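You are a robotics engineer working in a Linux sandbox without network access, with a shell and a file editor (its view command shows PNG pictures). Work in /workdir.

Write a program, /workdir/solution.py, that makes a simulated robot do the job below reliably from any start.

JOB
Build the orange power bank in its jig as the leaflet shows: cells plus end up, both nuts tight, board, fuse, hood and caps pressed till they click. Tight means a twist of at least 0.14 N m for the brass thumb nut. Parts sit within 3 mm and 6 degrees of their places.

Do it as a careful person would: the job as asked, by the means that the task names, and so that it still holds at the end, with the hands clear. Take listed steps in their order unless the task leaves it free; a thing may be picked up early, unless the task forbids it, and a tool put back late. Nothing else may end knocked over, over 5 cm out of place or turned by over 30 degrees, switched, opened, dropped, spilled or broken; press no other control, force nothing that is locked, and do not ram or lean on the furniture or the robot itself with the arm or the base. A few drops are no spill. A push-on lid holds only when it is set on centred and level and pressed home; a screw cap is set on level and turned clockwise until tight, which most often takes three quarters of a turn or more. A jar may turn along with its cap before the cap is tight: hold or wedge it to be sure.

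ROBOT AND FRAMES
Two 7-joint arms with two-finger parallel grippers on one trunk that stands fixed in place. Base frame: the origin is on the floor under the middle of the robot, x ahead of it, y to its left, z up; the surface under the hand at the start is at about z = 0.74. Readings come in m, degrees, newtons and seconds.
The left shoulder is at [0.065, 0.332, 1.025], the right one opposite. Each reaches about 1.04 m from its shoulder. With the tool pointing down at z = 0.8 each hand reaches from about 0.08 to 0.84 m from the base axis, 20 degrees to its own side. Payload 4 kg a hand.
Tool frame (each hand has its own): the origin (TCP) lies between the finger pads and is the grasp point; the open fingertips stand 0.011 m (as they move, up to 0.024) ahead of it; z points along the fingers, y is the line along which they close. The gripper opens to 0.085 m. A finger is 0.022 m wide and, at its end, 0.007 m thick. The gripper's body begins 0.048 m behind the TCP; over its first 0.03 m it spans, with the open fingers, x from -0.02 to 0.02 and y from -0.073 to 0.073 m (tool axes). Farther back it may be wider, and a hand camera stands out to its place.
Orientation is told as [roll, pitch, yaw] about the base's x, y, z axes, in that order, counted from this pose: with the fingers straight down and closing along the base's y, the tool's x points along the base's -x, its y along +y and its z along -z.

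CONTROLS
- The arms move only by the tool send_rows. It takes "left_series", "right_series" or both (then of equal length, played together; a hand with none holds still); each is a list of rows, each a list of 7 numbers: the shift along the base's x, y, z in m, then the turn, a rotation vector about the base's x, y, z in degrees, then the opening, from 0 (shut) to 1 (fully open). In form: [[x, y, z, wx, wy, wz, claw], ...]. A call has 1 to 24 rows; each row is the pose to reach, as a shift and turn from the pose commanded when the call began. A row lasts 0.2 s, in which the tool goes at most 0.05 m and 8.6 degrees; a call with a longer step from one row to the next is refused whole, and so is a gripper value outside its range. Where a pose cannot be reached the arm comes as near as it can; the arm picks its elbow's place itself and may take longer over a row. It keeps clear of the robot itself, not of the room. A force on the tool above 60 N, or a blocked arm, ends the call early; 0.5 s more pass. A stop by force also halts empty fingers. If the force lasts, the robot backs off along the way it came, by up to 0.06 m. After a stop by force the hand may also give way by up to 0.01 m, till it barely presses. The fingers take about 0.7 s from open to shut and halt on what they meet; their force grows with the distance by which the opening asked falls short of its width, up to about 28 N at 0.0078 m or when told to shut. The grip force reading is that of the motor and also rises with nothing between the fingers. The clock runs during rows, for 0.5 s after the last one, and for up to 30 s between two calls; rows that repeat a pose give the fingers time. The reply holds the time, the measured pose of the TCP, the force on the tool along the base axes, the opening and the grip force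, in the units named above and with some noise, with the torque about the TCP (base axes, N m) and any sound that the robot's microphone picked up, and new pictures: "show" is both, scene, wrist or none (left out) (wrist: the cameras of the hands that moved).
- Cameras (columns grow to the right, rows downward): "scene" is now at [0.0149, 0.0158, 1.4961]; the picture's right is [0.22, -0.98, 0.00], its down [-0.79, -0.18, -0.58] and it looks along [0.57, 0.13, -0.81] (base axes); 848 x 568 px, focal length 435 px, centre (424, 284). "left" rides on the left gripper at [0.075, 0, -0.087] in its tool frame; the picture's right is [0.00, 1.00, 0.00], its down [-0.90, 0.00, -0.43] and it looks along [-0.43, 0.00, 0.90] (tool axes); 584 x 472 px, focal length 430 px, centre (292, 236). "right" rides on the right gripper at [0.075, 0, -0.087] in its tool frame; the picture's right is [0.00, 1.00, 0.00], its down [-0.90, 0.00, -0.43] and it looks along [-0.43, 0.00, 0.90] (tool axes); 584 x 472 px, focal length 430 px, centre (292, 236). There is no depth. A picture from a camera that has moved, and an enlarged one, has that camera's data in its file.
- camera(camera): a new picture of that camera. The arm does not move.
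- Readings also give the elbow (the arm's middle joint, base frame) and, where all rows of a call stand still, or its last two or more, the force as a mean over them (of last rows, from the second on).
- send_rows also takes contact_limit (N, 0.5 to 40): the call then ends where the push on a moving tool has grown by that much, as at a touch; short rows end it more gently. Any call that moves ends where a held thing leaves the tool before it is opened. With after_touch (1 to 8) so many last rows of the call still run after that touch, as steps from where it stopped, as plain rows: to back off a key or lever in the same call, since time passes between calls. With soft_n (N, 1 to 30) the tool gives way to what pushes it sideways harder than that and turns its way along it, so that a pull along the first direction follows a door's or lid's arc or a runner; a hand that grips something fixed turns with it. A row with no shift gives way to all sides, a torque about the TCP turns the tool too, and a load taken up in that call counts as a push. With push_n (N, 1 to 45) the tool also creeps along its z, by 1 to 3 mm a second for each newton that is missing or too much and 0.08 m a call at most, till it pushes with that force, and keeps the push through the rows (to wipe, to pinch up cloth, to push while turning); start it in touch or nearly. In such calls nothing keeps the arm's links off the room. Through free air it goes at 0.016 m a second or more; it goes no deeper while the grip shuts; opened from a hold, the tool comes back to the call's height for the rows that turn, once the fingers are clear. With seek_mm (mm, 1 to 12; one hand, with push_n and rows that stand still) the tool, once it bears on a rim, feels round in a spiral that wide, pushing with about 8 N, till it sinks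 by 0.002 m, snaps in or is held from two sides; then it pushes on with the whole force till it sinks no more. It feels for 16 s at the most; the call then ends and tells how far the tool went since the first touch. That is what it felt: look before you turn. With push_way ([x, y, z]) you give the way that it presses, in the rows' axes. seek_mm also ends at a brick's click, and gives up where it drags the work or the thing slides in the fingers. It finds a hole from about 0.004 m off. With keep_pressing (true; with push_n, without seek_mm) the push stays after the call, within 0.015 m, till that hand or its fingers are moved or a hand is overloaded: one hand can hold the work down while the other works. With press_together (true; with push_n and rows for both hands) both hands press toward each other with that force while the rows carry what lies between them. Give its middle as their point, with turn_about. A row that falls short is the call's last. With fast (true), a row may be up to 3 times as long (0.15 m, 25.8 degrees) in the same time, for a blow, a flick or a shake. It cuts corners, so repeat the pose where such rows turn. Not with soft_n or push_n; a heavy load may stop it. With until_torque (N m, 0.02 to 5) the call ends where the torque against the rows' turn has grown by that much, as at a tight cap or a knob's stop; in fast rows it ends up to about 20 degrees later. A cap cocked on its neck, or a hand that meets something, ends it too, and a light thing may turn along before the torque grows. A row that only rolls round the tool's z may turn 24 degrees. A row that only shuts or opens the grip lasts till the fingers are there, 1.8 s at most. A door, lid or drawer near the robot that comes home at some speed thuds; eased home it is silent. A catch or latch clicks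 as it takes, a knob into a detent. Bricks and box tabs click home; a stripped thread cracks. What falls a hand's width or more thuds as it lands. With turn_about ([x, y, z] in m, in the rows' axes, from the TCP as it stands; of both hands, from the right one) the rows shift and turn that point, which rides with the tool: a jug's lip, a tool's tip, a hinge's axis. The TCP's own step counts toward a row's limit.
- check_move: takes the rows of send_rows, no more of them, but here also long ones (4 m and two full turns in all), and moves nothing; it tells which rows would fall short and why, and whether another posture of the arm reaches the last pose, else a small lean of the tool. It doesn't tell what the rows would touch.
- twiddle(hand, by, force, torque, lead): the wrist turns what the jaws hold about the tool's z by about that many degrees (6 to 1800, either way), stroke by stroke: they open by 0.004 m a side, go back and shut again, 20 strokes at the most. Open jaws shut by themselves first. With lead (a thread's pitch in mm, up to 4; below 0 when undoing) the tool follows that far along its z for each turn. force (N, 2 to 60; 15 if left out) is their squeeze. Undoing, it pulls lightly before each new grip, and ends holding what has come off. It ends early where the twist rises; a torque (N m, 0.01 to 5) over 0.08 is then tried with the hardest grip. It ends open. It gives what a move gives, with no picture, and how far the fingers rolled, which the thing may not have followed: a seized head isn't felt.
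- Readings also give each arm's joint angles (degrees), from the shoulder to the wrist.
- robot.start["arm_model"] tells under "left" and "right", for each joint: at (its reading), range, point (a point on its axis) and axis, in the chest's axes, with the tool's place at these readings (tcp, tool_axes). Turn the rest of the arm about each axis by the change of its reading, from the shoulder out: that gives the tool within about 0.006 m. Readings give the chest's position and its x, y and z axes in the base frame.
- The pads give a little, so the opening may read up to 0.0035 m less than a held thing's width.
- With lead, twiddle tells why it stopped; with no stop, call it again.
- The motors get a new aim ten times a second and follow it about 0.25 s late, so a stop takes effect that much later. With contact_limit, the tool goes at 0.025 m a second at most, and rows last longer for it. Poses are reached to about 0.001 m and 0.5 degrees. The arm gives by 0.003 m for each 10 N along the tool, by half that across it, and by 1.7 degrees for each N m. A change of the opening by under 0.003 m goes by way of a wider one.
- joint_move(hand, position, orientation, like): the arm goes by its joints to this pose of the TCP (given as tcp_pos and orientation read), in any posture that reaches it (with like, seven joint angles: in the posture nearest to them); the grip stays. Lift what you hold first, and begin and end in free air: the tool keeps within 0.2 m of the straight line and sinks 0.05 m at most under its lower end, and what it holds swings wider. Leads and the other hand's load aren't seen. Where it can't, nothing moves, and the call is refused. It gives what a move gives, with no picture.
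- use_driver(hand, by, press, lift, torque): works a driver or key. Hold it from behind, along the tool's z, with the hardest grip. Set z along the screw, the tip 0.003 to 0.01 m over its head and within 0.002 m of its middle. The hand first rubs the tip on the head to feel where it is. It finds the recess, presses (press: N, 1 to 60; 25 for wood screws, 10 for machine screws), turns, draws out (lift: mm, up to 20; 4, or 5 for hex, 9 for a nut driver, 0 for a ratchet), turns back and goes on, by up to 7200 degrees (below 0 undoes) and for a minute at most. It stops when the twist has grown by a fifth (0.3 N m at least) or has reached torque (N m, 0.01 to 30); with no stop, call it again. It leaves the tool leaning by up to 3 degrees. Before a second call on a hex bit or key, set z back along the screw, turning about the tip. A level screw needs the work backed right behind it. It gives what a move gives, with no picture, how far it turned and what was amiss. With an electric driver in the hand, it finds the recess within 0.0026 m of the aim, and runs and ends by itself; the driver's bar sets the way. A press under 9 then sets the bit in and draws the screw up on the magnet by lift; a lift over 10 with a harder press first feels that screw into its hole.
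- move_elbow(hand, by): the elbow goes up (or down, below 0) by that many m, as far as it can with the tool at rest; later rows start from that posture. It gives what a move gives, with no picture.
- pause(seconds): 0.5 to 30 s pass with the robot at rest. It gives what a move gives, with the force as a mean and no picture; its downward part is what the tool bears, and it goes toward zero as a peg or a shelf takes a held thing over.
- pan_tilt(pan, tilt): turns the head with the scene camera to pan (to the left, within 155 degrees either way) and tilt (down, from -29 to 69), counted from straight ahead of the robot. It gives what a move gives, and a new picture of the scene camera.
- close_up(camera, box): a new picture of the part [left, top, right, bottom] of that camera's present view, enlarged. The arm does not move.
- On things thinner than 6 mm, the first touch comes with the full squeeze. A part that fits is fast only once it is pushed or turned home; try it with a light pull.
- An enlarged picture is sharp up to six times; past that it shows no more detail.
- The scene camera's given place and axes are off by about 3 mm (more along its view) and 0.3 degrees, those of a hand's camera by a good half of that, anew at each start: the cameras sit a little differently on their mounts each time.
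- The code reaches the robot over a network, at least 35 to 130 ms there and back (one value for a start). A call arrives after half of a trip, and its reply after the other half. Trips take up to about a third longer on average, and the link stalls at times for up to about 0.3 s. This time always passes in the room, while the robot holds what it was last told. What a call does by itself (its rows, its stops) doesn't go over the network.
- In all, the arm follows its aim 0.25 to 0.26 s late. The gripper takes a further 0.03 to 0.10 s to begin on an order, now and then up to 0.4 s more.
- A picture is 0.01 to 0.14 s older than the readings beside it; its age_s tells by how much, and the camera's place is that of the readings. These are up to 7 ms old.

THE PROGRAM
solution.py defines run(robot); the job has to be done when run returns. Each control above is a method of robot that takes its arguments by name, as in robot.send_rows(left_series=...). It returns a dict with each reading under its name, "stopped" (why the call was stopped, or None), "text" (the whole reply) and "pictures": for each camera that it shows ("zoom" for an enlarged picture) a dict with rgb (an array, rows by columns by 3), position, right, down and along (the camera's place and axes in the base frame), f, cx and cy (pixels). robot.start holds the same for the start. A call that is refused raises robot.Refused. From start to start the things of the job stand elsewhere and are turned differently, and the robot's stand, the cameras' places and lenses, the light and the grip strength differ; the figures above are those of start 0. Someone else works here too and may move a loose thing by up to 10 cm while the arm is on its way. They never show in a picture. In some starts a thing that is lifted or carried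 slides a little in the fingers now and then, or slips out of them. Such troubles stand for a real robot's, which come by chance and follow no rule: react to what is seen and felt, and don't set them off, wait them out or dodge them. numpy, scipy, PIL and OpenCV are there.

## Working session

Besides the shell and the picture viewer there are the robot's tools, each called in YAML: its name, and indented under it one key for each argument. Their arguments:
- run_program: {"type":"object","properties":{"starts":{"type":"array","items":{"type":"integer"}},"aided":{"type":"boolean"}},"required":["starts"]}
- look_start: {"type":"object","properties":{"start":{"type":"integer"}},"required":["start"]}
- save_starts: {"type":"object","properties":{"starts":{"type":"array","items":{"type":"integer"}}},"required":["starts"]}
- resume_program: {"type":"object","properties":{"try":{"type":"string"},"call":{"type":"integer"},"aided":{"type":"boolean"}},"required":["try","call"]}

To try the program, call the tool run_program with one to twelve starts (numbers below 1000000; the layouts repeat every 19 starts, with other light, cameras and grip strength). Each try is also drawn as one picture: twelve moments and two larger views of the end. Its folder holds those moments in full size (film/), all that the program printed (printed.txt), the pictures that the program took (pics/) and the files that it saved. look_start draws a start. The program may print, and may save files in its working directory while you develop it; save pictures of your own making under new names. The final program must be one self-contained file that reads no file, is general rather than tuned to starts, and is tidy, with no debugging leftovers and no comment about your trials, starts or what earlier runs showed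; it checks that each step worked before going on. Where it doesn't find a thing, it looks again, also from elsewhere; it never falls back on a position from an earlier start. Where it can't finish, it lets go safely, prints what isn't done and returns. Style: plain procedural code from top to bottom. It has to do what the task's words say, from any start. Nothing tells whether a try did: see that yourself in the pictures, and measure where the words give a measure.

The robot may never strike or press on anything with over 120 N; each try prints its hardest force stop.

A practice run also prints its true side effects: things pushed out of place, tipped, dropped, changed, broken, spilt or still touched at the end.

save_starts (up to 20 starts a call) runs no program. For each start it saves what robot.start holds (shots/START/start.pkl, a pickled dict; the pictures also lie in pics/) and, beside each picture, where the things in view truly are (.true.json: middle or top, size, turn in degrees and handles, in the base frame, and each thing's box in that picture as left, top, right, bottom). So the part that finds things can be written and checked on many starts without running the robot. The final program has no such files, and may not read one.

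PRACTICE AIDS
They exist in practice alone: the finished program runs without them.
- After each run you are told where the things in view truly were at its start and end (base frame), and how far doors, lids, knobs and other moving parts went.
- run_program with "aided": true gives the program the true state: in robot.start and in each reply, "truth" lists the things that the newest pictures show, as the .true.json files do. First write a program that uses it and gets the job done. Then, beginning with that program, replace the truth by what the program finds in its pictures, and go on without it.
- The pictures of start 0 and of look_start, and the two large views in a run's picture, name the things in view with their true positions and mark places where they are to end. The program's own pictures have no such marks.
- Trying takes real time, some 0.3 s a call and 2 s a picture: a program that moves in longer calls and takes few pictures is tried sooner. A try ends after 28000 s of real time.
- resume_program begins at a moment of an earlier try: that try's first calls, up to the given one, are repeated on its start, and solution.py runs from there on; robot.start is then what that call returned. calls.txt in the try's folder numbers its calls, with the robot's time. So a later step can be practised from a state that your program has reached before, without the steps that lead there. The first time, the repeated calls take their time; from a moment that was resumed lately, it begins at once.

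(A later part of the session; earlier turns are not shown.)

```bash
cd /workdir; cat src/e_move.py src/f_plan.py
```

```text
from d_find import *  #dev
# ---------------------------------------------------------------- moving the arms

OPEN = 85
OTHER = {"left": "right", "right": "left"}
SHOULDER = {"left": np.array([60, 330, 1025]), "right": np.array([60, -330, 1025])}
PARKED = {"left": frame([270, 300, 1020], turn(170 * UP) @ DOWN), "right": frame([300, -420, 1020], turn(160 * UP) @ DOWN)}


class Mishap(Exception):
    """A step went wrong in a way that a new attempt may mend."""


class NoWay(Mishap):
    """The arm finds no way to a pose."""


def tcp(hand):
    R = Rotation.from_euler("xyz", S["reply"][hand + "_orientation"], degrees=True).as_matrix() @ DOWN
    return frame(1000 * np.array(S["reply"][hand + "_tcp_pos"]), R)


def opening(hand):
    return 1000 * S["reply"][hand + "_opening"]


def note(reply):
    """Keeps the readings, listens for a click and checks that nothing has left a hand."""
    S["reply"] = reply
    S["clicked"] |= "snap" in reply["text"]
    dev_note(reply)  #dev
    for hand, held in list(S["held"].items()):
        if opening(hand) < held["width"] - 4 or f"({hand} hand): the held thing left" in reply["text"]:
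            del S["held"][hand]
            S["places to check"].append(tcp(hand)[:3, 3])
            raise Mishap(f"the {held['kind']} slipped out of the {hand} hand")
    return reply


def arm_shape(hand, T, swivel=0.0):
    """The upper arm's axes, the elbow's bend and the elbow's place for this tool pose. Without a swivel
    to the right, the elbow stands straight above the line from the shoulder to the wrist."""
    wrist = T[:3, 3] - 309.5 * T[:3, 2] - SHOULDER[hand]
    span = norm(wrist)
    bend = np.arccos(np.clip((span ** 2 - 420.8 ** 2 - 314.4 ** 2) / (2 * 420.8 * 314.4), -1, 1))
    lift = np.arccos(wrist[2] / span) - np.arctan2(314.4 * np.sin(bend), 420.8 + 314.4 * np.cos(bend))
    R = turn(swivel * wrist / span) @ turn(UP * heading(wrist)) @ turn([0, np.degrees(lift), 0])
    return R, np.degrees(bend), SHOULDER[hand] + 420.8 * R[:, 2]


def posture(hand, T, swivel=0.0):
    """The joint angles for this tool pose."""
    R, elbow, _ = arm_shape(hand, T, swivel)
    M = (R @ turn([0, elbow, 0])).T @ T[:3, :3] * (-1, -1, 1)
    joints = []
    for axes, most in ((R, 100), (M, 125)):
        roll, bend = heading(axes[:, 2]), angle_between(axes[:, 2], UP)
        twist = heading([axes[0, 0] + axes[1, 1], axes[1, 0] - axes[0, 1]])
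        if abs(roll) > most:
            roll, bend = roll - 180 * np.sign(roll), -bend
        joints += [roll, bend, (twist - roll + 180) % 360 - 180]
    side = 1 if hand == "left" else -1
    return np.insert(joints, 3, elbow) * (-side, 1, side, 1, side, 1, side)


def wall_gap(X):
    return apply(inv(S["bench"]), X)[0] - WALL


def swivel_for(hand, T):
    """How far the elbow has to swivel to keep off the wall at this tool pose."""
    return np.clip((150 - wall_gap(arm_shape(hand, T)[2])) / 4.5, 0, 22)


def strain(hand, T):
    """How awkward this pose is for the arm; infinite where it is out of reach or meets the other, parked hand."""
    q = posture(hand, T)
    crowded = 250 - norm((T[:3, 3] - 309.5 * T[:3, 2] - PARKED[OTHER[hand]][:3, 3])[:2])
    excess = np.maximum([45 - q[3], q[3] - 120, abs(q[5]) - 92, 35 - q[5], (abs(q[6]) - 125) / 2, crowded / 3], 0) / 20
    change = np.abs(q - S["reply"][hand + "_joint angles"]).max()
    return np.inf if excess.max() > 1 else (excess ** 2).sum() + change / 400


def move(hand, *path, grip=None, step=44, **options):
    """Goes along straight lines through the poses. Returns why it was stopped, if it was."""
    S["grip"][hand] = S["grip"][hand] if grip is None else min(grip, OPEN)
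    poses = [tcp(hand)]
    for T in path or poses[:]:
        A = poses[-1]
        shift, spin = T[:3, 3] - A[:3, 3], turn_between(A, T)
        only_rolls = norm(shift) < 0.01 and norm(np.cross(spin, A[:3, 2])) < 0.01
        n = int(max(norm(shift) / step, norm(spin) / (22 if only_rolls else 8.2))) + 1
        poses += [frame(A[:3, 3] + s * shift, turn(s * spin) @ A[:3, :3]) for s in np.arange(1, n + 1) / n]
    for first in range(0, len(poses) - 1, 16):
        A = poses[first]
        rows = [[*(T[:3, 3] - A[:3, 3]) / 1000, *turn_between(A, T), S["grip"][hand] / OPEN] for T in poses[first + 1:first + 17]]
        stopped = note(S["robot"].send_rows(**{hand + "_series": np.array(rows).tolist()}, **options))["stopped"]
        if stopped and path and not options:
            raise Mishap(f"the {hand} arm was stopped: {stopped}")
        if stopped:
            return stopped
    return None


def align(hand, T, tolerance=0.5):
    for _ in range(4):
        if norm((tcp(hand) - T)[:3, 3] * (1, 1, 0.5)) < tolerance and norm(turn_between(tcp(hand), T)) < tolerance:
            break
        move(hand, T)


def swing(hand, T, swivel=0.0):
    """Goes to the pose by the joints; where no way is found, it tries from higher up and then from the parking place."""
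    def joint_move(P):
        angles = Rotation.from_matrix(P[:3, :3] @ DOWN).as_euler("xyz", degrees=True).tolist()
        stopped = note(S["robot"].joint_move(hand=hand, position=(P[:3, 3] / 1000).tolist(), orientation=angles,
                                             like=posture(hand, P, swivel * (P is T)).tolist()))["stopped"]
        if stopped:
            raise Mishap(f"the {hand} arm was stopped: {stopped}")

    for detour in ([], [shifted(tcp(hand), 50 * UP)], [PARKED[hand]]):
        with suppress(S["robot"].Refused):
            for pose in detour + [T]:
                joint_move(pose)
            return
        dev_print("  swing refused", hand, len(detour), S["reply"][hand + "_joint angles"], posture(hand, T), tcp(hand)[:3, 3], T[:3, 3])  #dev
    raise NoWay(f"the {hand} arm finds no way")


def aloft(hand, T, clearance):
    """The pose, raised until the hand and its load clear all that stands on the bench."""
    held = S["held"].get(hand)
    load = [apply(held["offset"], SHAPES[held["kind"]]["corners"])] if held else []
    lowest = apply(on_bench(T), np.vstack([*gripper(20, OPEN), *load]))[:, 2].min()
    highest = max(corners_of(thing)[:, 2].max() for thing in S["things"])
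    return shifted(T, UP * max(0, highest + clearance - lowest))


def roomy(T):
    """The nearest pose in which the hand can turn any way without meeting the wall or the leaflet."""
    x, y, z = on_bench(T)[:3, 3]
    return frame(apply(S["bench"], [max(x, WALL + 135), min(y, 170), z]), T[:3, :3])


def swing_over(hand, T, grip=None):
    """Goes by the joints, through free air, to a pose above T."""
    start, end = aloft(hand, tcp(hand), 70), aloft(hand, T, 70)
    if np.abs(roomy(start) - tcp(hand)).max() > 5:
        move(hand, start, roomy(start), grip=grip)
    swing(hand, roomy(end), swivel_for(hand, T))
    if np.abs(roomy(end) - end).max() > 5:
        move(hand, end, grip=grip)


def travel(hand, T, grip=None):
    """Goes up, across and down to the pose. A clockwise turn by rows swings the elbow toward the wall,
    so a turn that is large or leaves the elbow too little room is made by the joints."""
    A, q = tcp(hand), S["reply"][hand + "_joint angles"]
    change, spin = np.abs(posture(hand, aloft(hand, T, 20), swivel_for(hand, T)) - q), turn_between(A, T)
    elbow = 1000 * np.array(S["reply"][hand + "_elbow"]) + arm_shape(hand, T)[2] - arm_shape(hand, A)[2]
    if (grip or 0) > S["grip"][hand] and aloft(hand, A, 0)[2, 3] > A[2, 3] + 20:
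        move(hand, A := aloft(hand, A, 0))
    if change[2] < 15 and change[6] < 90 and norm(spin) < 32 and wall_gap(elbow) + 2 * min(spin[2], 0) > 125:
        move(hand, aloft(hand, A, 20), aloft(hand, T, 20), grip=grip)
    else:
        swing_over(hand, T, grip)
    if np.abs(tcp(hand) - T).max() > 3 or grip not in (None, S["grip"][hand]):
        move(hand, T, grip=grip)


def park(hand):
    if norm((tcp(hand) - PARKED[hand])[:3, 3]) > 60:
        travel(hand, PARKED[hand])


# ---------------------------------------------------------------- looking

def picture(shot, T):
    log = cv2.GaussianBlur(np.log(shot["rgb"] + np.float32(12)), (0, 0), 0.8)
    return dict(log=log, T=T, f=shot["f"], centre=np.array([shot["cx"], shot["cy"]]), covered=np.zeros(log.shape[:2], bool))


def look(hand, X=None, size=None):
    """A picture from the hand's camera, enlarged on a patch of this size round the point X."""
    note(S["robot"].pause(seconds=0.5))
    T = tcp(hand) @ S["mount"][hand]
    if size is None:
        shot = S["robot"].camera(camera=hand)["pictures"][hand]
    else:
        lens = S["robot"].start["pictures"][hand]
        whole, d = np.array(lens["rgb"].shape[1::-1]), apply(inv(T), X)
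        half = whole / 2 * np.clip(lens["f"] * size / norm(d) / whole[1], 1 / 6, 0.99)
        at = np.clip(d[:2] / d[2] * lens["f"] + [lens["cx"], lens["cy"]], half, whole - half)
        shot = S["robot"].close_up(camera=hand, box=[*(at - half).tolist(), *(at + half).tolist()])["pictures"]["zoom"]
    pic = picture(shot, T)
    pic["covered"] = finger_mask(pic, tcp(hand), opening(hand))
    dev_pic(hand, shot, pic)  #dev
    return pic


def look_at(hand, X, distance, size=None, earlier=(), thing=None, twist=None, facing=None):
    """Takes the camera to where it sees X well: from another side than in the earlier pictures,
    with about this twist of the hand, or from about the direction in which a face at X is facing."""
    heights, hand_points, options = relief(thing), np.vstack(gripper(OPEN, OPEN)), []
    sight, walls = widened(heights, 5) if thing else heights * 0, np.maximum(widened(heights, 20), 55)
    for slant, azimuth in product((20, 32, 44), range(0, 360, 30)):
        R = turn(azimuth * UP) @ turn([0, slant, 0])
        eye = X + distance * R[:, 2]
        sameness = sum(max(0, 1 - angle_between(R[:, 2], pic["T"][:3, 3] - X) / 38) for pic in earlier)
        cost = (slant - 20) / 20 + 6 * sameness + 8 * sight_blocked(sight, X, eye)
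        cost += 0 if facing is None else angle_between(R[:, 2], facing) / 5
        for roll in range(0, 360, 30):
            T = frame(eye, R @ turn(roll * UP) @ DOWN) @ inv(MOUNT)
            off_twist = 0 if twist is None else abs((heading(-T[:, 0]) - twist + 180) % 360 - 180) / 20
            options.append((cost + off_twist + (angle_between(T[:3, 2], -UP) / 60) ** 2 + 2 * strain(hand, T), T))
    views = (T for cost, T in sorted(options, key=lambda option: option[0])
             if cost + strain(hand, roomy(aloft(hand, T, 70))) < np.inf and gap(walls, apply(on_bench(T), hand_points)) > 15)
    park(OTHER[hand])
    for T in islice(views, 0, 16, 4):
        with suppress(NoWay):
            travel(hand, T, OPEN)
            return look(hand, X, size)
    raise Mishap(f"the {hand} camera finds no view of the place")
from e_move import *  #dev
# ---------------------------------------------------------------- choosing grips

# A pair of faces that may be gripped: the middle and the size of the box between them, the turn that takes the
# y axis to the closing axis, the height on the part that the fingers stay above, and the least cover by the pads.
Pinch = namedtuple("Pinch", "middle size turn floor cover", defaults=((0, 0, 0), -99, 0.27))
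LENGTHWISE, THROUGH = (0, 0, 90), (90, 0, 0)
PINCHES = {
    "cell": [Pinch((0, 0, 32.25), (0, 18.3, 64.5))],
    "spacer": [Pinch((0, 0, 5.5), (50, 49, 11))],
    "plate": [Pinch((0, -7, 5.3), (30, 14, 7.4), floor=2.4), Pinch((0, -7, 5.3), (14, 30, 7.4), LENGTHWISE, 2.4)],
    "nut": [Pinch((0, 0, 5), (0, 19.6, 10))],
    "board": [Pinch((*p, 9.1), (14, 6.8, 15), floor=5) for p in PORTS],
    "fuse": [Pinch((0, 0, 5.75), (19, 5.5, 11.5)), Pinch((0, 0, 5.75), (5.5, 19, 11.5), LENGTHWISE)],
    "hood": [Pinch((0, 0, 31.5), (50, 58, 63))],
    "black cap": [Pinch((0, 0, 3.7), (12.5, 12, 7.4)), Pinch((0, 0, 3.7), (5.5, 19, 7.4), LENGTHWISE),
                  Pinch((0, 0, -2), (3.2, 11.6, 4), LENGTHWISE)],
    "blue cap": [Pinch((0, 0, 3.75), (0, 14, 7.5)), Pinch((0, 0, -1.9), (0, 7.2, 3.8))]}
# Grips near the ends of the large parts, to lift them when they have tumbled.
END_PINCHES = {
    "plate": [pinch for x in (-50, 50) for pinch in (Pinch((x, -1.7, 6.9), (24, 44.7, 9), (16, 0, 0), cover=0.75),
                                                     Pinch((x, -18, 0.8), (24, 1.6, 10), THROUGH, cover=0.75))],
    "board": [pinch for x in (-30, 30) for pinch in (Pinch((x, 4.1, 8.9), (20, 36.4, 9), (-27, 0, 0), cover=0.75),
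                                                     Pinch((x, 16, 0.8), (20, 1.6, 8), THROUGH, cover=0.75))],
    "hood": [pinch for x in (-56, 56) for pinch in (Pinch((x, 0, 31.5), (24, 58, 63), cover=0.75),
                                                    Pinch((x, -21, 31.5), (24, 63, 16), THROUGH, cover=0.75),
                                                    Pinch((x, 21, 31.5), (24, 63, 16), THROUGH, cover=0.75))]}
# In the handover of a small part the giving fingers stay below this height on the part, the taking ones above it.
SHARE_AT = {"cell": 38, "nut": 4.2, "fuse": 5.3, "black cap": 2.4, "blue cap": 2}
SLACKS = {10: 0, 5.5: 0.5}
MAX_LEAN = 52


def symmetries(kind):
    return [spun(angle) for angle in range(0, 360, 15 if kind in ROUND else 180 if kind in SMALL else 360)]


def pinch_frame(pinch, angle, flip):
    """The tool's pose on the part with the fingertips at the middle of the faces."""
    R = turn(pinch.turn) @ turn([0, angle, 0]) @ turn(UP * flip) @ DOWN
    return frame(pinch.middle - fingertip(pinch.size[1]) * R[:, 2], R)


@lru_cache
def pad_places(kind, pinch, angle, flip, low, high):
    """The places of the TCP at which the pads cover enough of the faces, and how poor each is."""
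    G, (length, width, height) = pinch_frame(pinch, angle, flip), pinch.size
    along, up = np.linspace(-length / 2, length / 2, 13 if length else 1), ((np.arange(32) + 0.5) / 32 - 0.5) * height
    face = lattice(along, [0], up) @ turn(pinch.turn).T @ G[:3, :3]
    (left, _, near), (right, _, far) = face.min(0), face.max(0)
    shifts = lattice(np.linspace(left - 8, right + 8, 33), [0], np.linspace(near + 2, min(far + 4, near + 26), 20))
    on_pad = (np.abs(face[:, 0] - shifts[:, :1]) <= (11 if length else 7.5)) & (face[:, 2] <= shifts[:, 2:])
    enough = (min(length, 22) + 1) * min(height - 1.5, 16)
    cover = np.minimum(on_pad.mean(1) * (length + 1) * height / enough, 1)
    centre = on_pad @ face / np.maximum(on_pad.sum(1), 1)[:, None]
    flaws = 3 * (1 - cover) + 0.03 * np.abs(centre[:, 0] - shifts[:, 0]) + 0.02 * np.abs(centre[:, 0]) + 0.002 * shifts[:, 2]
    places = apply(G, shifts)
    tips, body = (points @ G[:3, :3].T for points in gripper(width + 1.5, width + max(SLACKS)))
    lowest, highest = places[:, 2] + tips[:, 2].min(), places[:, 2] + tips[:, 2].max()
    good = (cover >= pinch.cover) & (lowest >= max(low, pinch.floor)) & (highest <= high)
    for (normals, offsets), (points, margin) in product(SHAPES[kind]["planes"], ((tips, 0.4), (body, 2))):
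        good[good] = ((places[good, None] + points) @ normals.T - offsets).max(2).min(1) > margin
    return places[good], flaws[good] + 0.5 * (pinch.turn == LENGTHWISE)


def obstacle_maps(without=None):
    heights = relief(without)
    return [widened(heights, by) for by in (1, 3, 7)]


def crowding(maps, P, R, places, width):
    """For each place of the TCP on a part at P: the cost of the tight room, and the opening to use."""
    P, costs = on_bench(P), []
    for slack, penalty in SLACKS.items():
        tips, body = (np.float32(apply(P, places)[:, None] + points @ (P[:3, :3] @ R).T) for points in gripper(width, width + slack))
        free = gap(maps[0], tips) > 0.8
        free[free] = gap(maps[2], body[free]) > 4
        costs.append(np.where(free, penalty + 0.7 * (gap(maps[1], tips) < 0.8), np.inf))
    return np.min(costs, 0), width + np.array(list(SLACKS))[np.argmin(costs, 0)]


def effort(hand, T):
    """The cost of working at this tool pose and of getting there from above."""
    lean = angle_between(T[:3, 2], -UP)
    if lean > MAX_LEAN:
        return np.inf
    failures = sum(norm((T - F)[:3, 3]) < 20 and norm(turn_between(T, F)) < 18 for F in S["failed grips"])
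    high = frame([*T[:2, 3], S["bench"][2, 3] + 215], T[:3, :3])
    return (lean / 25) ** 2 + strain(hand, T) + strain(hand, high) / 4 + strain(hand, roomy(high)) / 4 + 2 * failures


def grips(hand, kind, pinches, sites, maps, low=-99, high=999, count=1):
    """The best grips that suit the part at all these poses, each turned as its symmetry allows."""
    spins, options, found = symmetries(kind), [], []
    for pinch, angle, flip in product(pinches, range(-180, 180, 10), (0, 180) if len(spins) == 1 else (0,)):
        G = pinch_frame(pinch, angle, flip)
        efforts = np.array([[effort(hand, P @ spin @ G) for spin in spins] for P in sites])
        options.append((efforts.min(1).sum(), efforts, G[:3, :3], pinch.size[1], (pinch, angle, flip)))
    for bound, efforts, R, width, key in sorted(options, key=lambda option: option[0]):
        if bound >= (found[count - 1]["cost"] if len(found) >= count else np.inf):
            break
        places, flaws = pad_places(kind, *key, low, high)
        if not len(places):
            continue
        costs, openings = np.full((2, *efforts.shape, len(places)), np.inf)
        for i, j in np.argwhere(np.isfinite(efforts)):
            costs[i, j], openings[i, j] = crowding(maps, sites[i] @ spins[j], R, places, width)
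        costs += efforts[..., None]
        total = flaws + costs.min(1).sum(0)
        k = total.argmin()
        j = costs[0, :, k].argmin()
        if total[k] < np.inf:
            found.append(dict(cost=total[k], tool=spins[j] @ frame(places[k], R), width=width, opening=openings[0, j, k]))
            found.sort(key=lambda grip: grip["cost"])
    return found[:count]


def fitting_pose(held, seats, maps):
    """Of a part's poses at its seat, the one that best suits the hand as it holds the part now."""
    G, options = inv(held["offset"]), []
    for P in seats:
        costs, openings = zip(*(crowding(maps, shifted(P, rise * UP), G[:3, :3], G[None, :3, 3], held["width"]) for rise in (0, 2.5)))
        options.append((min(costs[0][0], costs[1][0] + 2) + effort("left", P @ G), P, openings[np.isinf(costs[0][0]) * 1][0]))
    cost, P, release = min(options, key=lambda option: option[0])
    if cost == np.inf:
        raise Mishap(f"the {held['kind']} sits askew in the fingers")
    return P, release


def hands_clear(kind, give, take):
    """Tells whether the two hands keep clear of each other on the same part."""
    a, b = ([apply(grip["tool"], points) for points in gripper(grip["width"], grip["width"] + 12)] for grip in (give, take))
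    bodies = min(cdist(np.vstack(a), b[1]).min(), cdist(a[1], b[0]).min())
    tips_apart = kind in SHARE_AT or cdist(a[0], b[0]).min() > 10
    return angle_between(give["tool"][:3, 2], take["tool"][:3, 2]) > 70 and bodies > 18 and tips_apart


def meeting_pose(give, take):
    """The pose in the air in which both hands reach the part most easily, and its cost."""
    across, options = unit(take["tool"][:3, 2] - give["tool"][:3, 2]), []
    upright = Rotation.align_vectors([[0, -1, 0]], [across])[0].as_matrix()
    for yaw, pitch, roll in product((0, -25, 25), (0, -20, 20), range(0, 360, 20)):
        P = frame([440, 20, S["bench"][2, 3] + 240], turn(yaw * UP) @ turn([pitch, 0, 0]) @ turn([0, roll, 0]) @ upright)
        tools = {"right": P @ give["tool"], "left": P @ take["tool"]}
        options.append((sum(strain(hand, T) + strain(hand, T @ frame([0, 0, -70])) + (angle_between(T[:3, 2], -UP) / 70) ** 2
                            for hand, T in tools.items()), P))
    return min(options, key=lambda option: option[0])


def plan_handover(thing, seat, maps):
    """A grip for the right hand on the lying part, one for the left that suits the seat, and their meeting."""
    kind, plans = thing["kind"], []
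    if kind in SHARE_AT:
        gives = grips("right", kind, PINCHES[kind], [thing["T"]], maps, high=SHARE_AT[kind], count=6)
        takes = grips("left", kind, PINCHES[kind], [seat], maps, low=SHARE_AT[kind] + 1.2, count=3) if gives else []
    else:
        gives = grips("right", kind, END_PINCHES.get(kind, []), [thing["T"]], maps, count=12)
        takes = grips("left", kind, PINCHES[kind], [seat], maps, count=8) if gives else []
    pairs = [({**give, "tool": give["tool"] @ spun(flip)}, {**take, "tool": spin @ take["tool"]})
             for give, take, flip, spin in product(gives, takes, (0, 180), symmetries(kind)[::6 if kind in ROUND else 1])]
    for give, take in sorted(pairs, key=lambda pair: pair[0]["cost"] + pair[1]["cost"]):
        pick_up = thing["T"] @ give["tool"]
        room = crowding(maps, thing["T"], give["tool"][:3, :3], give["tool"][None, :3, 3], give["width"])[0][0]
        if len(plans) < 6 and effort("right", pick_up) + room < np.inf and hands_clear(kind, give, take):
            cost, P = meeting_pose(give, take)
            cost += give["cost"] + take["cost"] + strain("right", pick_up)
            plans += [dict(cost=cost, give=give, take=take, meeting=P)] if cost < np.inf else []
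    return min(plans, key=lambda plan: plan["cost"], default=None)


def free_spot(kind):
    """A clear place in front of the jig that both hands reach."""
    room = cv2.distanceTransform(np.uint8(relief() == 0), cv2.DIST_L2, 3)
    score = np.minimum(room, SHAPES[kind]["size"] / 2 + 45) - 0.08 * norm(MAP - (130, -130))
    score[(np.abs(MAP - (90, -150)) > (190, 90)).any(-1)] = -np.inf
    return MAP[np.unravel_index(score.argmax(), score.shape)]
```

```bash
cd /workdir; cat src/g_survey.py src/h_handle.py
```

```text
from f_plan import *  #dev
# ---------------------------------------------------------------- getting to know the bench

SEARCH_AREA = frame([565, 205, 740], turn(-90 * UP))
# A large part that scores less than this is looked at from all sides.
SURE = {"cell": 0.42, "spacer": 0.5, "plate": 0.58, "board": 0.58, "hood": 0.7}


def jig_candidates(pan):
    """Where the head's camera sees something like the jig, the likeliest first."""
    shot = note(S["robot"].pan_tilt(pan=pan, tilt=54))["pictures"]["scene"]
    centre = np.array([shot["cx"], shot["cy"]])
    half = 0.44 * shot["f"] * centre / centre[0]
    shot = S["robot"].close_up(camera="scene", box=[*(centre - half).tolist(), *(centre + half).tolist()])["pictures"]["zoom"]
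    axes = Rotation.from_matrix(np.c_[shot["right"], shot["down"], shot["along"]]).as_matrix()
    pics = [picture(shot, frame(1000 * np.array(shot["position"]), axes))]
    S.update(bench=SEARCH_AREA, things=[], ground=bench_colour(pics))
    fits = [settle("jig", [T], pics, 12, (20, 20, 2, 1, 1, 20)) for T in spots("jig", LEVEL, pics, 4, relief(room=False))]
    return [frame([*T[:2, 3], SEARCH_AREA[2, 3]]) @ spun(heading(T[:, 0]) % 180 - 180)
            for T, score in sorted(fits, key=lambda r: -r[1]) if score > 0.15]


def calibrate_hand(hand, doubt):
    """Looks at the empty jig from four sides. Returns its pose, or None if it isn't the jig."""
    S["mount"][hand], pics = MOUNT, []
    for x, twist in ((-60, 180), (60, 180), (0, 110), (0, 280)):
        pics.append(look_at(hand, apply(S["bench"], [x / 6, 0, 48]), 210, 160, pics[-2:], twist=twist))
    fix, jig, share = calibrate(pics, S["bench"], doubt)
    dev_print("cal", hand, f"{share:.2f}", jig[:3, 3], S["cal"][:6])  #dev
    S["mount"][hand] = MOUNT @ fix
    return jig if share > 0.55 else None


def find_jig():
    for pan in (15, 0, 30):
        for T in jig_candidates(pan)[:2]:
            S.update(bench=T, things=[dict(kind="jig", T=T, fixed=True)])
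            jig = calibrate_hand("left", 8)
            if jig is not None:
                S.update(bench=jig, things=[dict(kind="jig", T=jig, fixed=True)])
                if calibrate_hand("right", 0) is not None:
                    return
        park("right")
        park("left")
    raise Mishap("the jig was not found")


def sweep():
    """Looks over the whole bench, each time with the camera turned another way."""
    twist, shift = ((180, 0), (100, 40), (260, -40))[S["sweeps"] % 3]
    S["sweeps"] += 1
    columns = (-240, -60, 120, 300)
    places = [(x + shift, y, 0) for y, way in ((-180, 1), (-30, -1), (125, 1)) for x in columns[::way]]
    pics = [look_at("left", apply(S["bench"], place), 330, twist=twist) for place in places]
    S["ground"] = bench_colour(pics)
    take_stock(pics)
    dev_stock(pics)  #dev


def look_around(X):
    x, y, _ = apply(inv(S["bench"]), X)
    X, pics = apply(S["bench"], [np.clip(x, -260, 320), np.clip(y, -220, 150), 0]), []
    for _ in range(3):
        pics.append(look_at("left", X, 320, earlier=pics))
    take_stock(pics)
    dev_stock(pics)  #dev


def colour_centre(thing, X, pics):
    """Where the lines of sight cross that go through the patches of the thing's colour nearest to X."""
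    A, b = 0.001 * np.eye(3), 0.001 * X
    for pic in pics:
        mask = coloured(pic, thing["kind"], thing["T"]) & ~pic["covered"]
        _, _, stats, centres = cv2.connectedComponentsWithStats(np.uint8(mask))
        areas = stats[1:, cv2.CC_STAT_AREA] * (norm(X - pic["T"][:3, 3]) / pic["f"]) ** 2
        centres = centres[1:][areas > max(50, SHAPES[thing["kind"]]["size"] ** 2 / 30)]
        if len(centres):
            uv = centres[norm(centres - project(pic, X)).argmin()]
            ray = pic["T"][:3, :3] @ unit(np.r_[uv - pic["centre"], pic["f"]])
            across = np.eye(3) - np.outer(ray, ray)
            A, b = A + across, b + across @ pic["T"][:3, 3]
    return np.linalg.solve(A, b)


def look_all_round(thing, T, pics):
    """Finds the pose of a large part that has tumbled or been moved. Returns it with its score and the pictures."""
    kind, X = thing["kind"], middle_of(thing)
    X, pics = X + np.clip(colour_centre(thing, X, pics) - X, -60, 60) * (1, 1, 0), []
    for azimuth in (0, 90, 180, 270):
        side = turn((heading(T[:, 0]) + azimuth) * UP) @ turn([0, 38, 0]) @ UP
        pics.append(look_at("left", X, 290, SHAPES[kind]["size"] + 70, pics, thing, facing=side))
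    guesses = variants(kind, T) + all_ways(kind, colour_centre(thing, X, pics))
    return *settle(kind, guesses, pics, 8 if kind == "cell" else 14, [20] * 6), pics


def plus_end_on_top(thing):
    """A cell's pose, turned end for end if its plus pole is at the other end."""
    T, heights = thing["T"], relief(thing)
    if tilt(T) < 20 and all(shows_plus(T, pic) for pic in thing["pics"]):
        return T
    ends = sorted([T, T @ frame([0, 0, 64.5], OVERTURNED)], key=tilt)
    for P, reverse in (ends, ends[::-1]):
        X = apply(P, [0, 0, 64.5])
        pic = look_at("left", X, 220, 45, thing=thing, facing=P[:3, 2])
        dev_show("pole", "cell", P, [pic], shows_plus(P, pic))  #dev
        if angle_between(pic["T"][:3, 3] - X, P[:3, 2]) < 66 and not sight_blocked(heights, X, pic["T"][:3, 3]):
            return P if shows_plus(P, pic) else reverse
    return T


def inspect(thing):
    """Measures a thing's pose from close by. Forgets the thing if it isn't there."""
    kind, X, pics = thing["kind"], middle_of(thing), []
    size = SHAPES[kind]["size"]
    for _ in range(2):
        pics.append(look_at("left", X, 230 + size / 4, size + 40, pics, thing))
    guesses = variants(kind, thing["T"])
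    if kind in SMALL and 2 < norm(shift := colour_centre(thing, X, pics) - X) < 20:
        guesses += variants(kind, shifted(thing["T"], shift))
    spread = (8, 8, 8, 3, 3, 20) if kind in ("cell", "nut") else (8, 8, 8, 20, 20, 20) if kind in SMALL else (10, 10, 5, 6, 6, 20)
    T, score = settle(kind, guesses, pics, 4 if kind in SMALL + ROUND else 8, spread)
    dev_show("inspect", kind, T, pics, f"{score:.2f}")  #dev
    if score < SURE.get(kind, 0) or kind in ("hood", "plate", "board") and tilt(T) > 25:
        T, score, pics = look_all_round(thing, T, pics)
        dev_show("allround", kind, T, pics, f"{score:.2f}")  #dev
    others = [middle_of(other) for other in S["things"] if other["kind"] == kind and other is not thing]
    if score < (0.36 if kind == "nut" else 0.27) or any(norm(apply(T, SHAPES[kind]["middle"]) - Y) < 9 for Y in others):
        forget(thing)
        S["mistaken"].append((kind, thing["T"][:3, 3]))
        S["places to check"].append(X)
        return False
    thing.update(T=levelled(kind, T, pics), pics=pics)
    if kind == "cell":
        thing["T"] = plus_end_on_top(thing)
    return True


def lies_on(other, thing):
    corners, p = SHAPES[thing["kind"]]["corners"], apply(inv(thing["T"]), middle_of(other))
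    inside = (p > corners.min(0) - (2, 2, 0)).all() and (p < corners.max(0) + (2, 2, 20)).all()
    return inside and middle_of(other)[2] > apply(thing["T"], [*p[:2], 2])[2] and other is not thing


def locate(kind):
    """A loose part of this kind, measured from close by. One that lies on the jig comes first."""
    sweeps = S["sweeps"]
    for _ in range(8):
        while S["places to check"]:
            look_around(S["places to check"].pop())
        if not loose(kind) and S["sweeps"] < sweeps + 2:
            sweep()
        parts = sorted(loose(kind), key=lambda t: (not lies_on(t, S["things"][0]), t.get("tries", 0), -t["score"]))
        if parts and inspect(parts[0]):
            return parts[0]
    raise Mishap(f"no {kind} was found")

from g_survey import *  #dev
# ---------------------------------------------------------------- picking up, handing over, putting down

def feel(hand, T, limit):
    """Goes slowly to the pose. Returns how far from it a touch stopped the hand."""
    return norm((tcp(hand) - T)[:3, 3]) if move(hand, T, step=2.5, contact_limit=limit) else 0.0


def approach(hand, T):
    """Feels its way to the pose, correcting its aim shortly before. Tells whether it got there."""
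    way = unit((tcp(hand) - T)[:3, 3])
    return feel(hand, shifted(T, 4 * way), 5) == 0 and feel(hand, T, 5) < 2.5


def backed_off(T, by):
    return T @ frame([0, 0, -by])


def close_on(hand, kind, T, grip):
    """Shuts the fingers on the part at T and tells whether they hold it."""
    move(hand, grip=0)
    if not -3.8 < opening(hand) - grip["width"] < 2.5:
        move(hand, grip=grip["opening"])
        return False
    G = grip["tool"]
    error = (inv(G) @ inv(T) @ tcp(hand))[:3, 3] * (1, 0, 1)
    S["held"][hand] = dict(kind=kind, offset=inv(G @ frame(error)), width=grip["width"], lay=T)
    return True


def let_go(hand, width):
    held = S["held"].pop(hand)
    move(hand, grip=width)
    return held


def pick(hand, thing, grip):
    kind, shape = thing["kind"], SHAPES[thing["kind"]]
    planned = thing["T"] @ grip["tool"]
    S["failed grips"].append(planned)
    thing["tries"] = thing.get("tries", 0) + 1
    dev_print("pick", hand, kind, f"cost {grip['cost']:.1f} lean {angle_between(planned[:3, 2], -UP):.0f} open {grip['opening']:.0f}")  #dev
    park(OTHER[hand])
    travel(hand, shifted(backed_off(planned, 55), 20 * UP), grip["opening"] + 25)
    pic = look(hand, middle_of(thing), shape["size"] + 30)
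    pics = thing["pics"] + [pic]
    T = levelled(kind, fit(shape, thing["T"], pics, (2, 1.5, 1, 0.7), (1, 1, 1, 2, 2, 2))[0], pics)
    share = fit(shape, T, [pic], [1.2], STILL)[1]
    dev_show("hover", kind, T, [pic], f"{share:.2f}")  #dev
    if share < 0.18:
        raise Mishap(f"the {kind} is no longer where it was")
    tool = T @ grip["tool"]
    upward = unit(UP - tool[:3, 1] * tool[2, 1])
    lowest = apply(tool, gripper(grip["width"], grip["opening"])[0])[:, 2].min()
    above = shifted(tool, upward * (apply(T, shape["corners"])[:, 2].max() + 8 - lowest))
    move(hand, shifted(above, 15 * UP), above, grip=grip["opening"])
    align(hand, above, 0.7)
    if not (approach(hand, tool) and close_on(hand, kind, T, grip)):
        dev_print("  short", (tcp(hand) - tool)[:3, 3], opening(hand))  #dev
        move(hand, above)
        S["places to check"].append(middle_of(thing))
        raise Mishap(f"the fingers did not get hold of the {kind}")
    dev_print("  got", (tcp(hand) - tool)[:3, 3], f"{opening(hand):.1f}")  #dev
    forget(thing)
    if feel(hand, shifted(tcp(hand), 20 * UP), 14) > 5:
        let_go(hand, grip["opening"])
        S["places to check"].append(middle_of(thing))
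        raise Mishap(f"the {kind} does not come free")
    S["failed grips"].pop()


def measure_held(hand, other_hand=None):
    """Finds how the part sits between the fingers: it may have slid or turned on the pads. One camera
    can't tell a slide along the fingers from one across them. Tells whether the result can be trusted."""
    held = S["held"][hand]
    shape = SHAPES[held["kind"]]
    X = apply(tcp(hand) @ held["offset"], shape["middle"])
    pics = [look(each, X, shape["size"] + (35 if other_hand else 20)) for each in (hand, other_hand) if each]
    tool, pads = tcp(hand), frame([0, 0, fingertip(held["width"]) - 4])
    guess = tool @ held["offset"]
    starts = [tool @ pads @ frame([x, 0, z], turn([0, angle, 0])) @ inv(pads) @ held["offset"]
              for x, z, angle in product((0, -4, 4), (0, 5, 10) if other_hand else [0], (0, -13, 13))]
    spread = (3, 0.3, 4 if other_hand else 0.6, 0.7, 4 if held["kind"] == "nut" else 8, 0.7)
    fits = [fit(shape, T, pics, (3, 2, 1.5, 1, 0.7, 0.5), spread, guess, tool[:3, :3]) for T in starts]
    T, share = fits[np.argmax([share + 0.03 * (i == 0) for i, (_, share) in enumerate(fits)])]
    dev_show("held", held["kind"], T, pics, f"{share:.2f} " + str((apply(inv(tool) @ T, shape["middle"]) - apply(held["offset"], shape["middle"])).round(1)) + str((turn_between(guess, T) @ tool[:3, :3]).round(1)))  #dev
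    slight = norm(apply(T, shape["middle"]) - X) < 1.8 and norm(turn_between(guess, T)) < 8
    trusted = share > 0.2 if other_hand else share > 0.3 and slight
    if trusted:
        held["offset"] = inv(tool) @ T
    return trusted


def show_to_right_hand():
    """Holds the left hand's part up, so that both cameras can measure how it sits."""
    held = S["held"]["left"]
    shape = SHAPES[held["kind"]]
    travel("left", frame([450, 70, S["bench"][2, 3] + 250], turn(-90 * UP) @ DOWN))
    X = apply(tcp("left") @ held["offset"], shape["middle"])
    sides = [turn(azimuth * UP) @ turn([0, slant, 0]) for azimuth in (-120, -105, -90) for slant in (70, 80)]
    views = [frame(X + (210 + shape["size"] / 2) * R[:, 2], R @ turn(roll * UP) @ DOWN) @ inv(MOUNT) for R in sides for roll in (0, 180)]
    travel("right", min(views, key=lambda T: strain("right", T)), OPEN)
    trusted = measure_held("left", "right")
    park("right")
    if not trusted:
        raise Mishap(f"the {held['kind']} is not seen where it should be in the fingers")


def hand_over(plan, seat):
    """The right hand holds the part up, and the left hand takes it by its top."""
    held, take = S["held"]["right"], plan["take"]
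    travel("right", plan["meeting"] @ inv(held["offset"]))
    try:
        travel("left", backed_off(tcp("right") @ held["offset"] @ take["tool"], 75), take["width"] + 25)
        if not measure_held("right", "left"):
            raise Mishap(f"the {held['kind']} is not seen where it should be in the fingers")
        tool = tcp("right") @ held["offset"] @ take["tool"]
        move("left", backed_off(tool, 25), grip=take["width"] + 10)
        align("left", backed_off(tool, 25))
        if not (approach("left", tool) and close_on("left", held["kind"], tcp("right") @ held["offset"], take)):
            raise Mishap(f"the left hand could not take the {held['kind']}")
        S["held"]["left"]["lay"] = seat
        let_go("right", held["width"] + 12)
    finally:
        for hand in sorted(OTHER, key=lambda hand: hand in S["held"]):
            move(hand, backed_off(tcp(hand), 60))
    park("right")


def put_down(hand):
    """Sets what the hand holds on a clear place of the bench."""
    held = S["held"][hand]
    kind, G, spot = held["kind"], inv(held["offset"]), free_spot(held["kind"])
    poses = [S["bench"] @ resting(kind, turn(yaw * UP) @ held["lay"][:3, :3], *spot) for yaw in range(0, 360, 30)]
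    P = min(poses, key=lambda P: effort(hand, P @ G))
    park(OTHER[hand])
    travel(hand, shifted(P @ G, 25 * UP))
    feel(hand, shifted(P @ G, -6 * UP), 3)
    let_go(hand, held["width"] + 16)
    S["things"].append(dict(kind=kind, T=P, score=1, fixed=False))
    move(hand, shifted(tcp(hand), 50 * UP))


def move_aside(thing):
    """Carries a thing to a clear place with the hand that gets at it best; False if neither does."""
    kind, maps = thing["kind"], obstacle_maps(thing)
    pinches = PINCHES[kind] + END_PINCHES.get(kind, []) * int(tilt(thing["T"]) > 45)
    options = [(grip, hand) for hand in OTHER for grip in grips(hand, kind, pinches, [thing["T"]], maps)]
    if options:
        grip, hand = min(options, key=lambda option: option[0]["cost"])
        pick(hand, thing, grip)
        S["failed grips"].append(thing["T"] @ grip["tool"])
        put_down(hand)
    return bool(options)


def fetch(kind, seat):
    """Brings a part of this kind into the left hand, gripped so that it can be fitted."""
    for _ in range(6):
        thing = locate(kind)
        riders = [other for other in loose() if kind not in SMALL and lies_on(other, thing)]
        if riders and (not inspect(riders[0]) or not lies_on(riders[0], thing) or move_aside(riders[0])):
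            continue
        maps = obstacle_maps(thing)
        direct = grips("left", kind, PINCHES[kind], [thing["T"], shifted(seat, -0.5 * UP)], maps)
        cost = direct[0]["cost"] if direct else np.inf
        plan = plan_handover(thing, seat, maps) if cost > 5 else None
        dev_print("plan", kind, f"direct {cost:.1f}", plan and f"handover {plan['cost']:.1f}")  #dev
        if plan and (plan["cost"] < cost + 1 or cost > 7):
            pick("right", thing, plan["give"])
            return hand_over(plan, seat)
        if cost < 7:
            return pick("left", thing, direct[0])
        if not move_aside(thing):
            others = [other for other in loose() if other is not thing]
            nearest = min(others, key=lambda other: cdist(corners_of(other), corners_of(thing)).min(), default=None)
            if nearest is None or cdist(corners_of(nearest), corners_of(thing)).min() > 60:
                raise Mishap(f"there is no room to grip the {kind}")
            if inspect(nearest):
                move_aside(nearest)
    raise Mishap(f"the {kind} could not be gripped for fitting")
```

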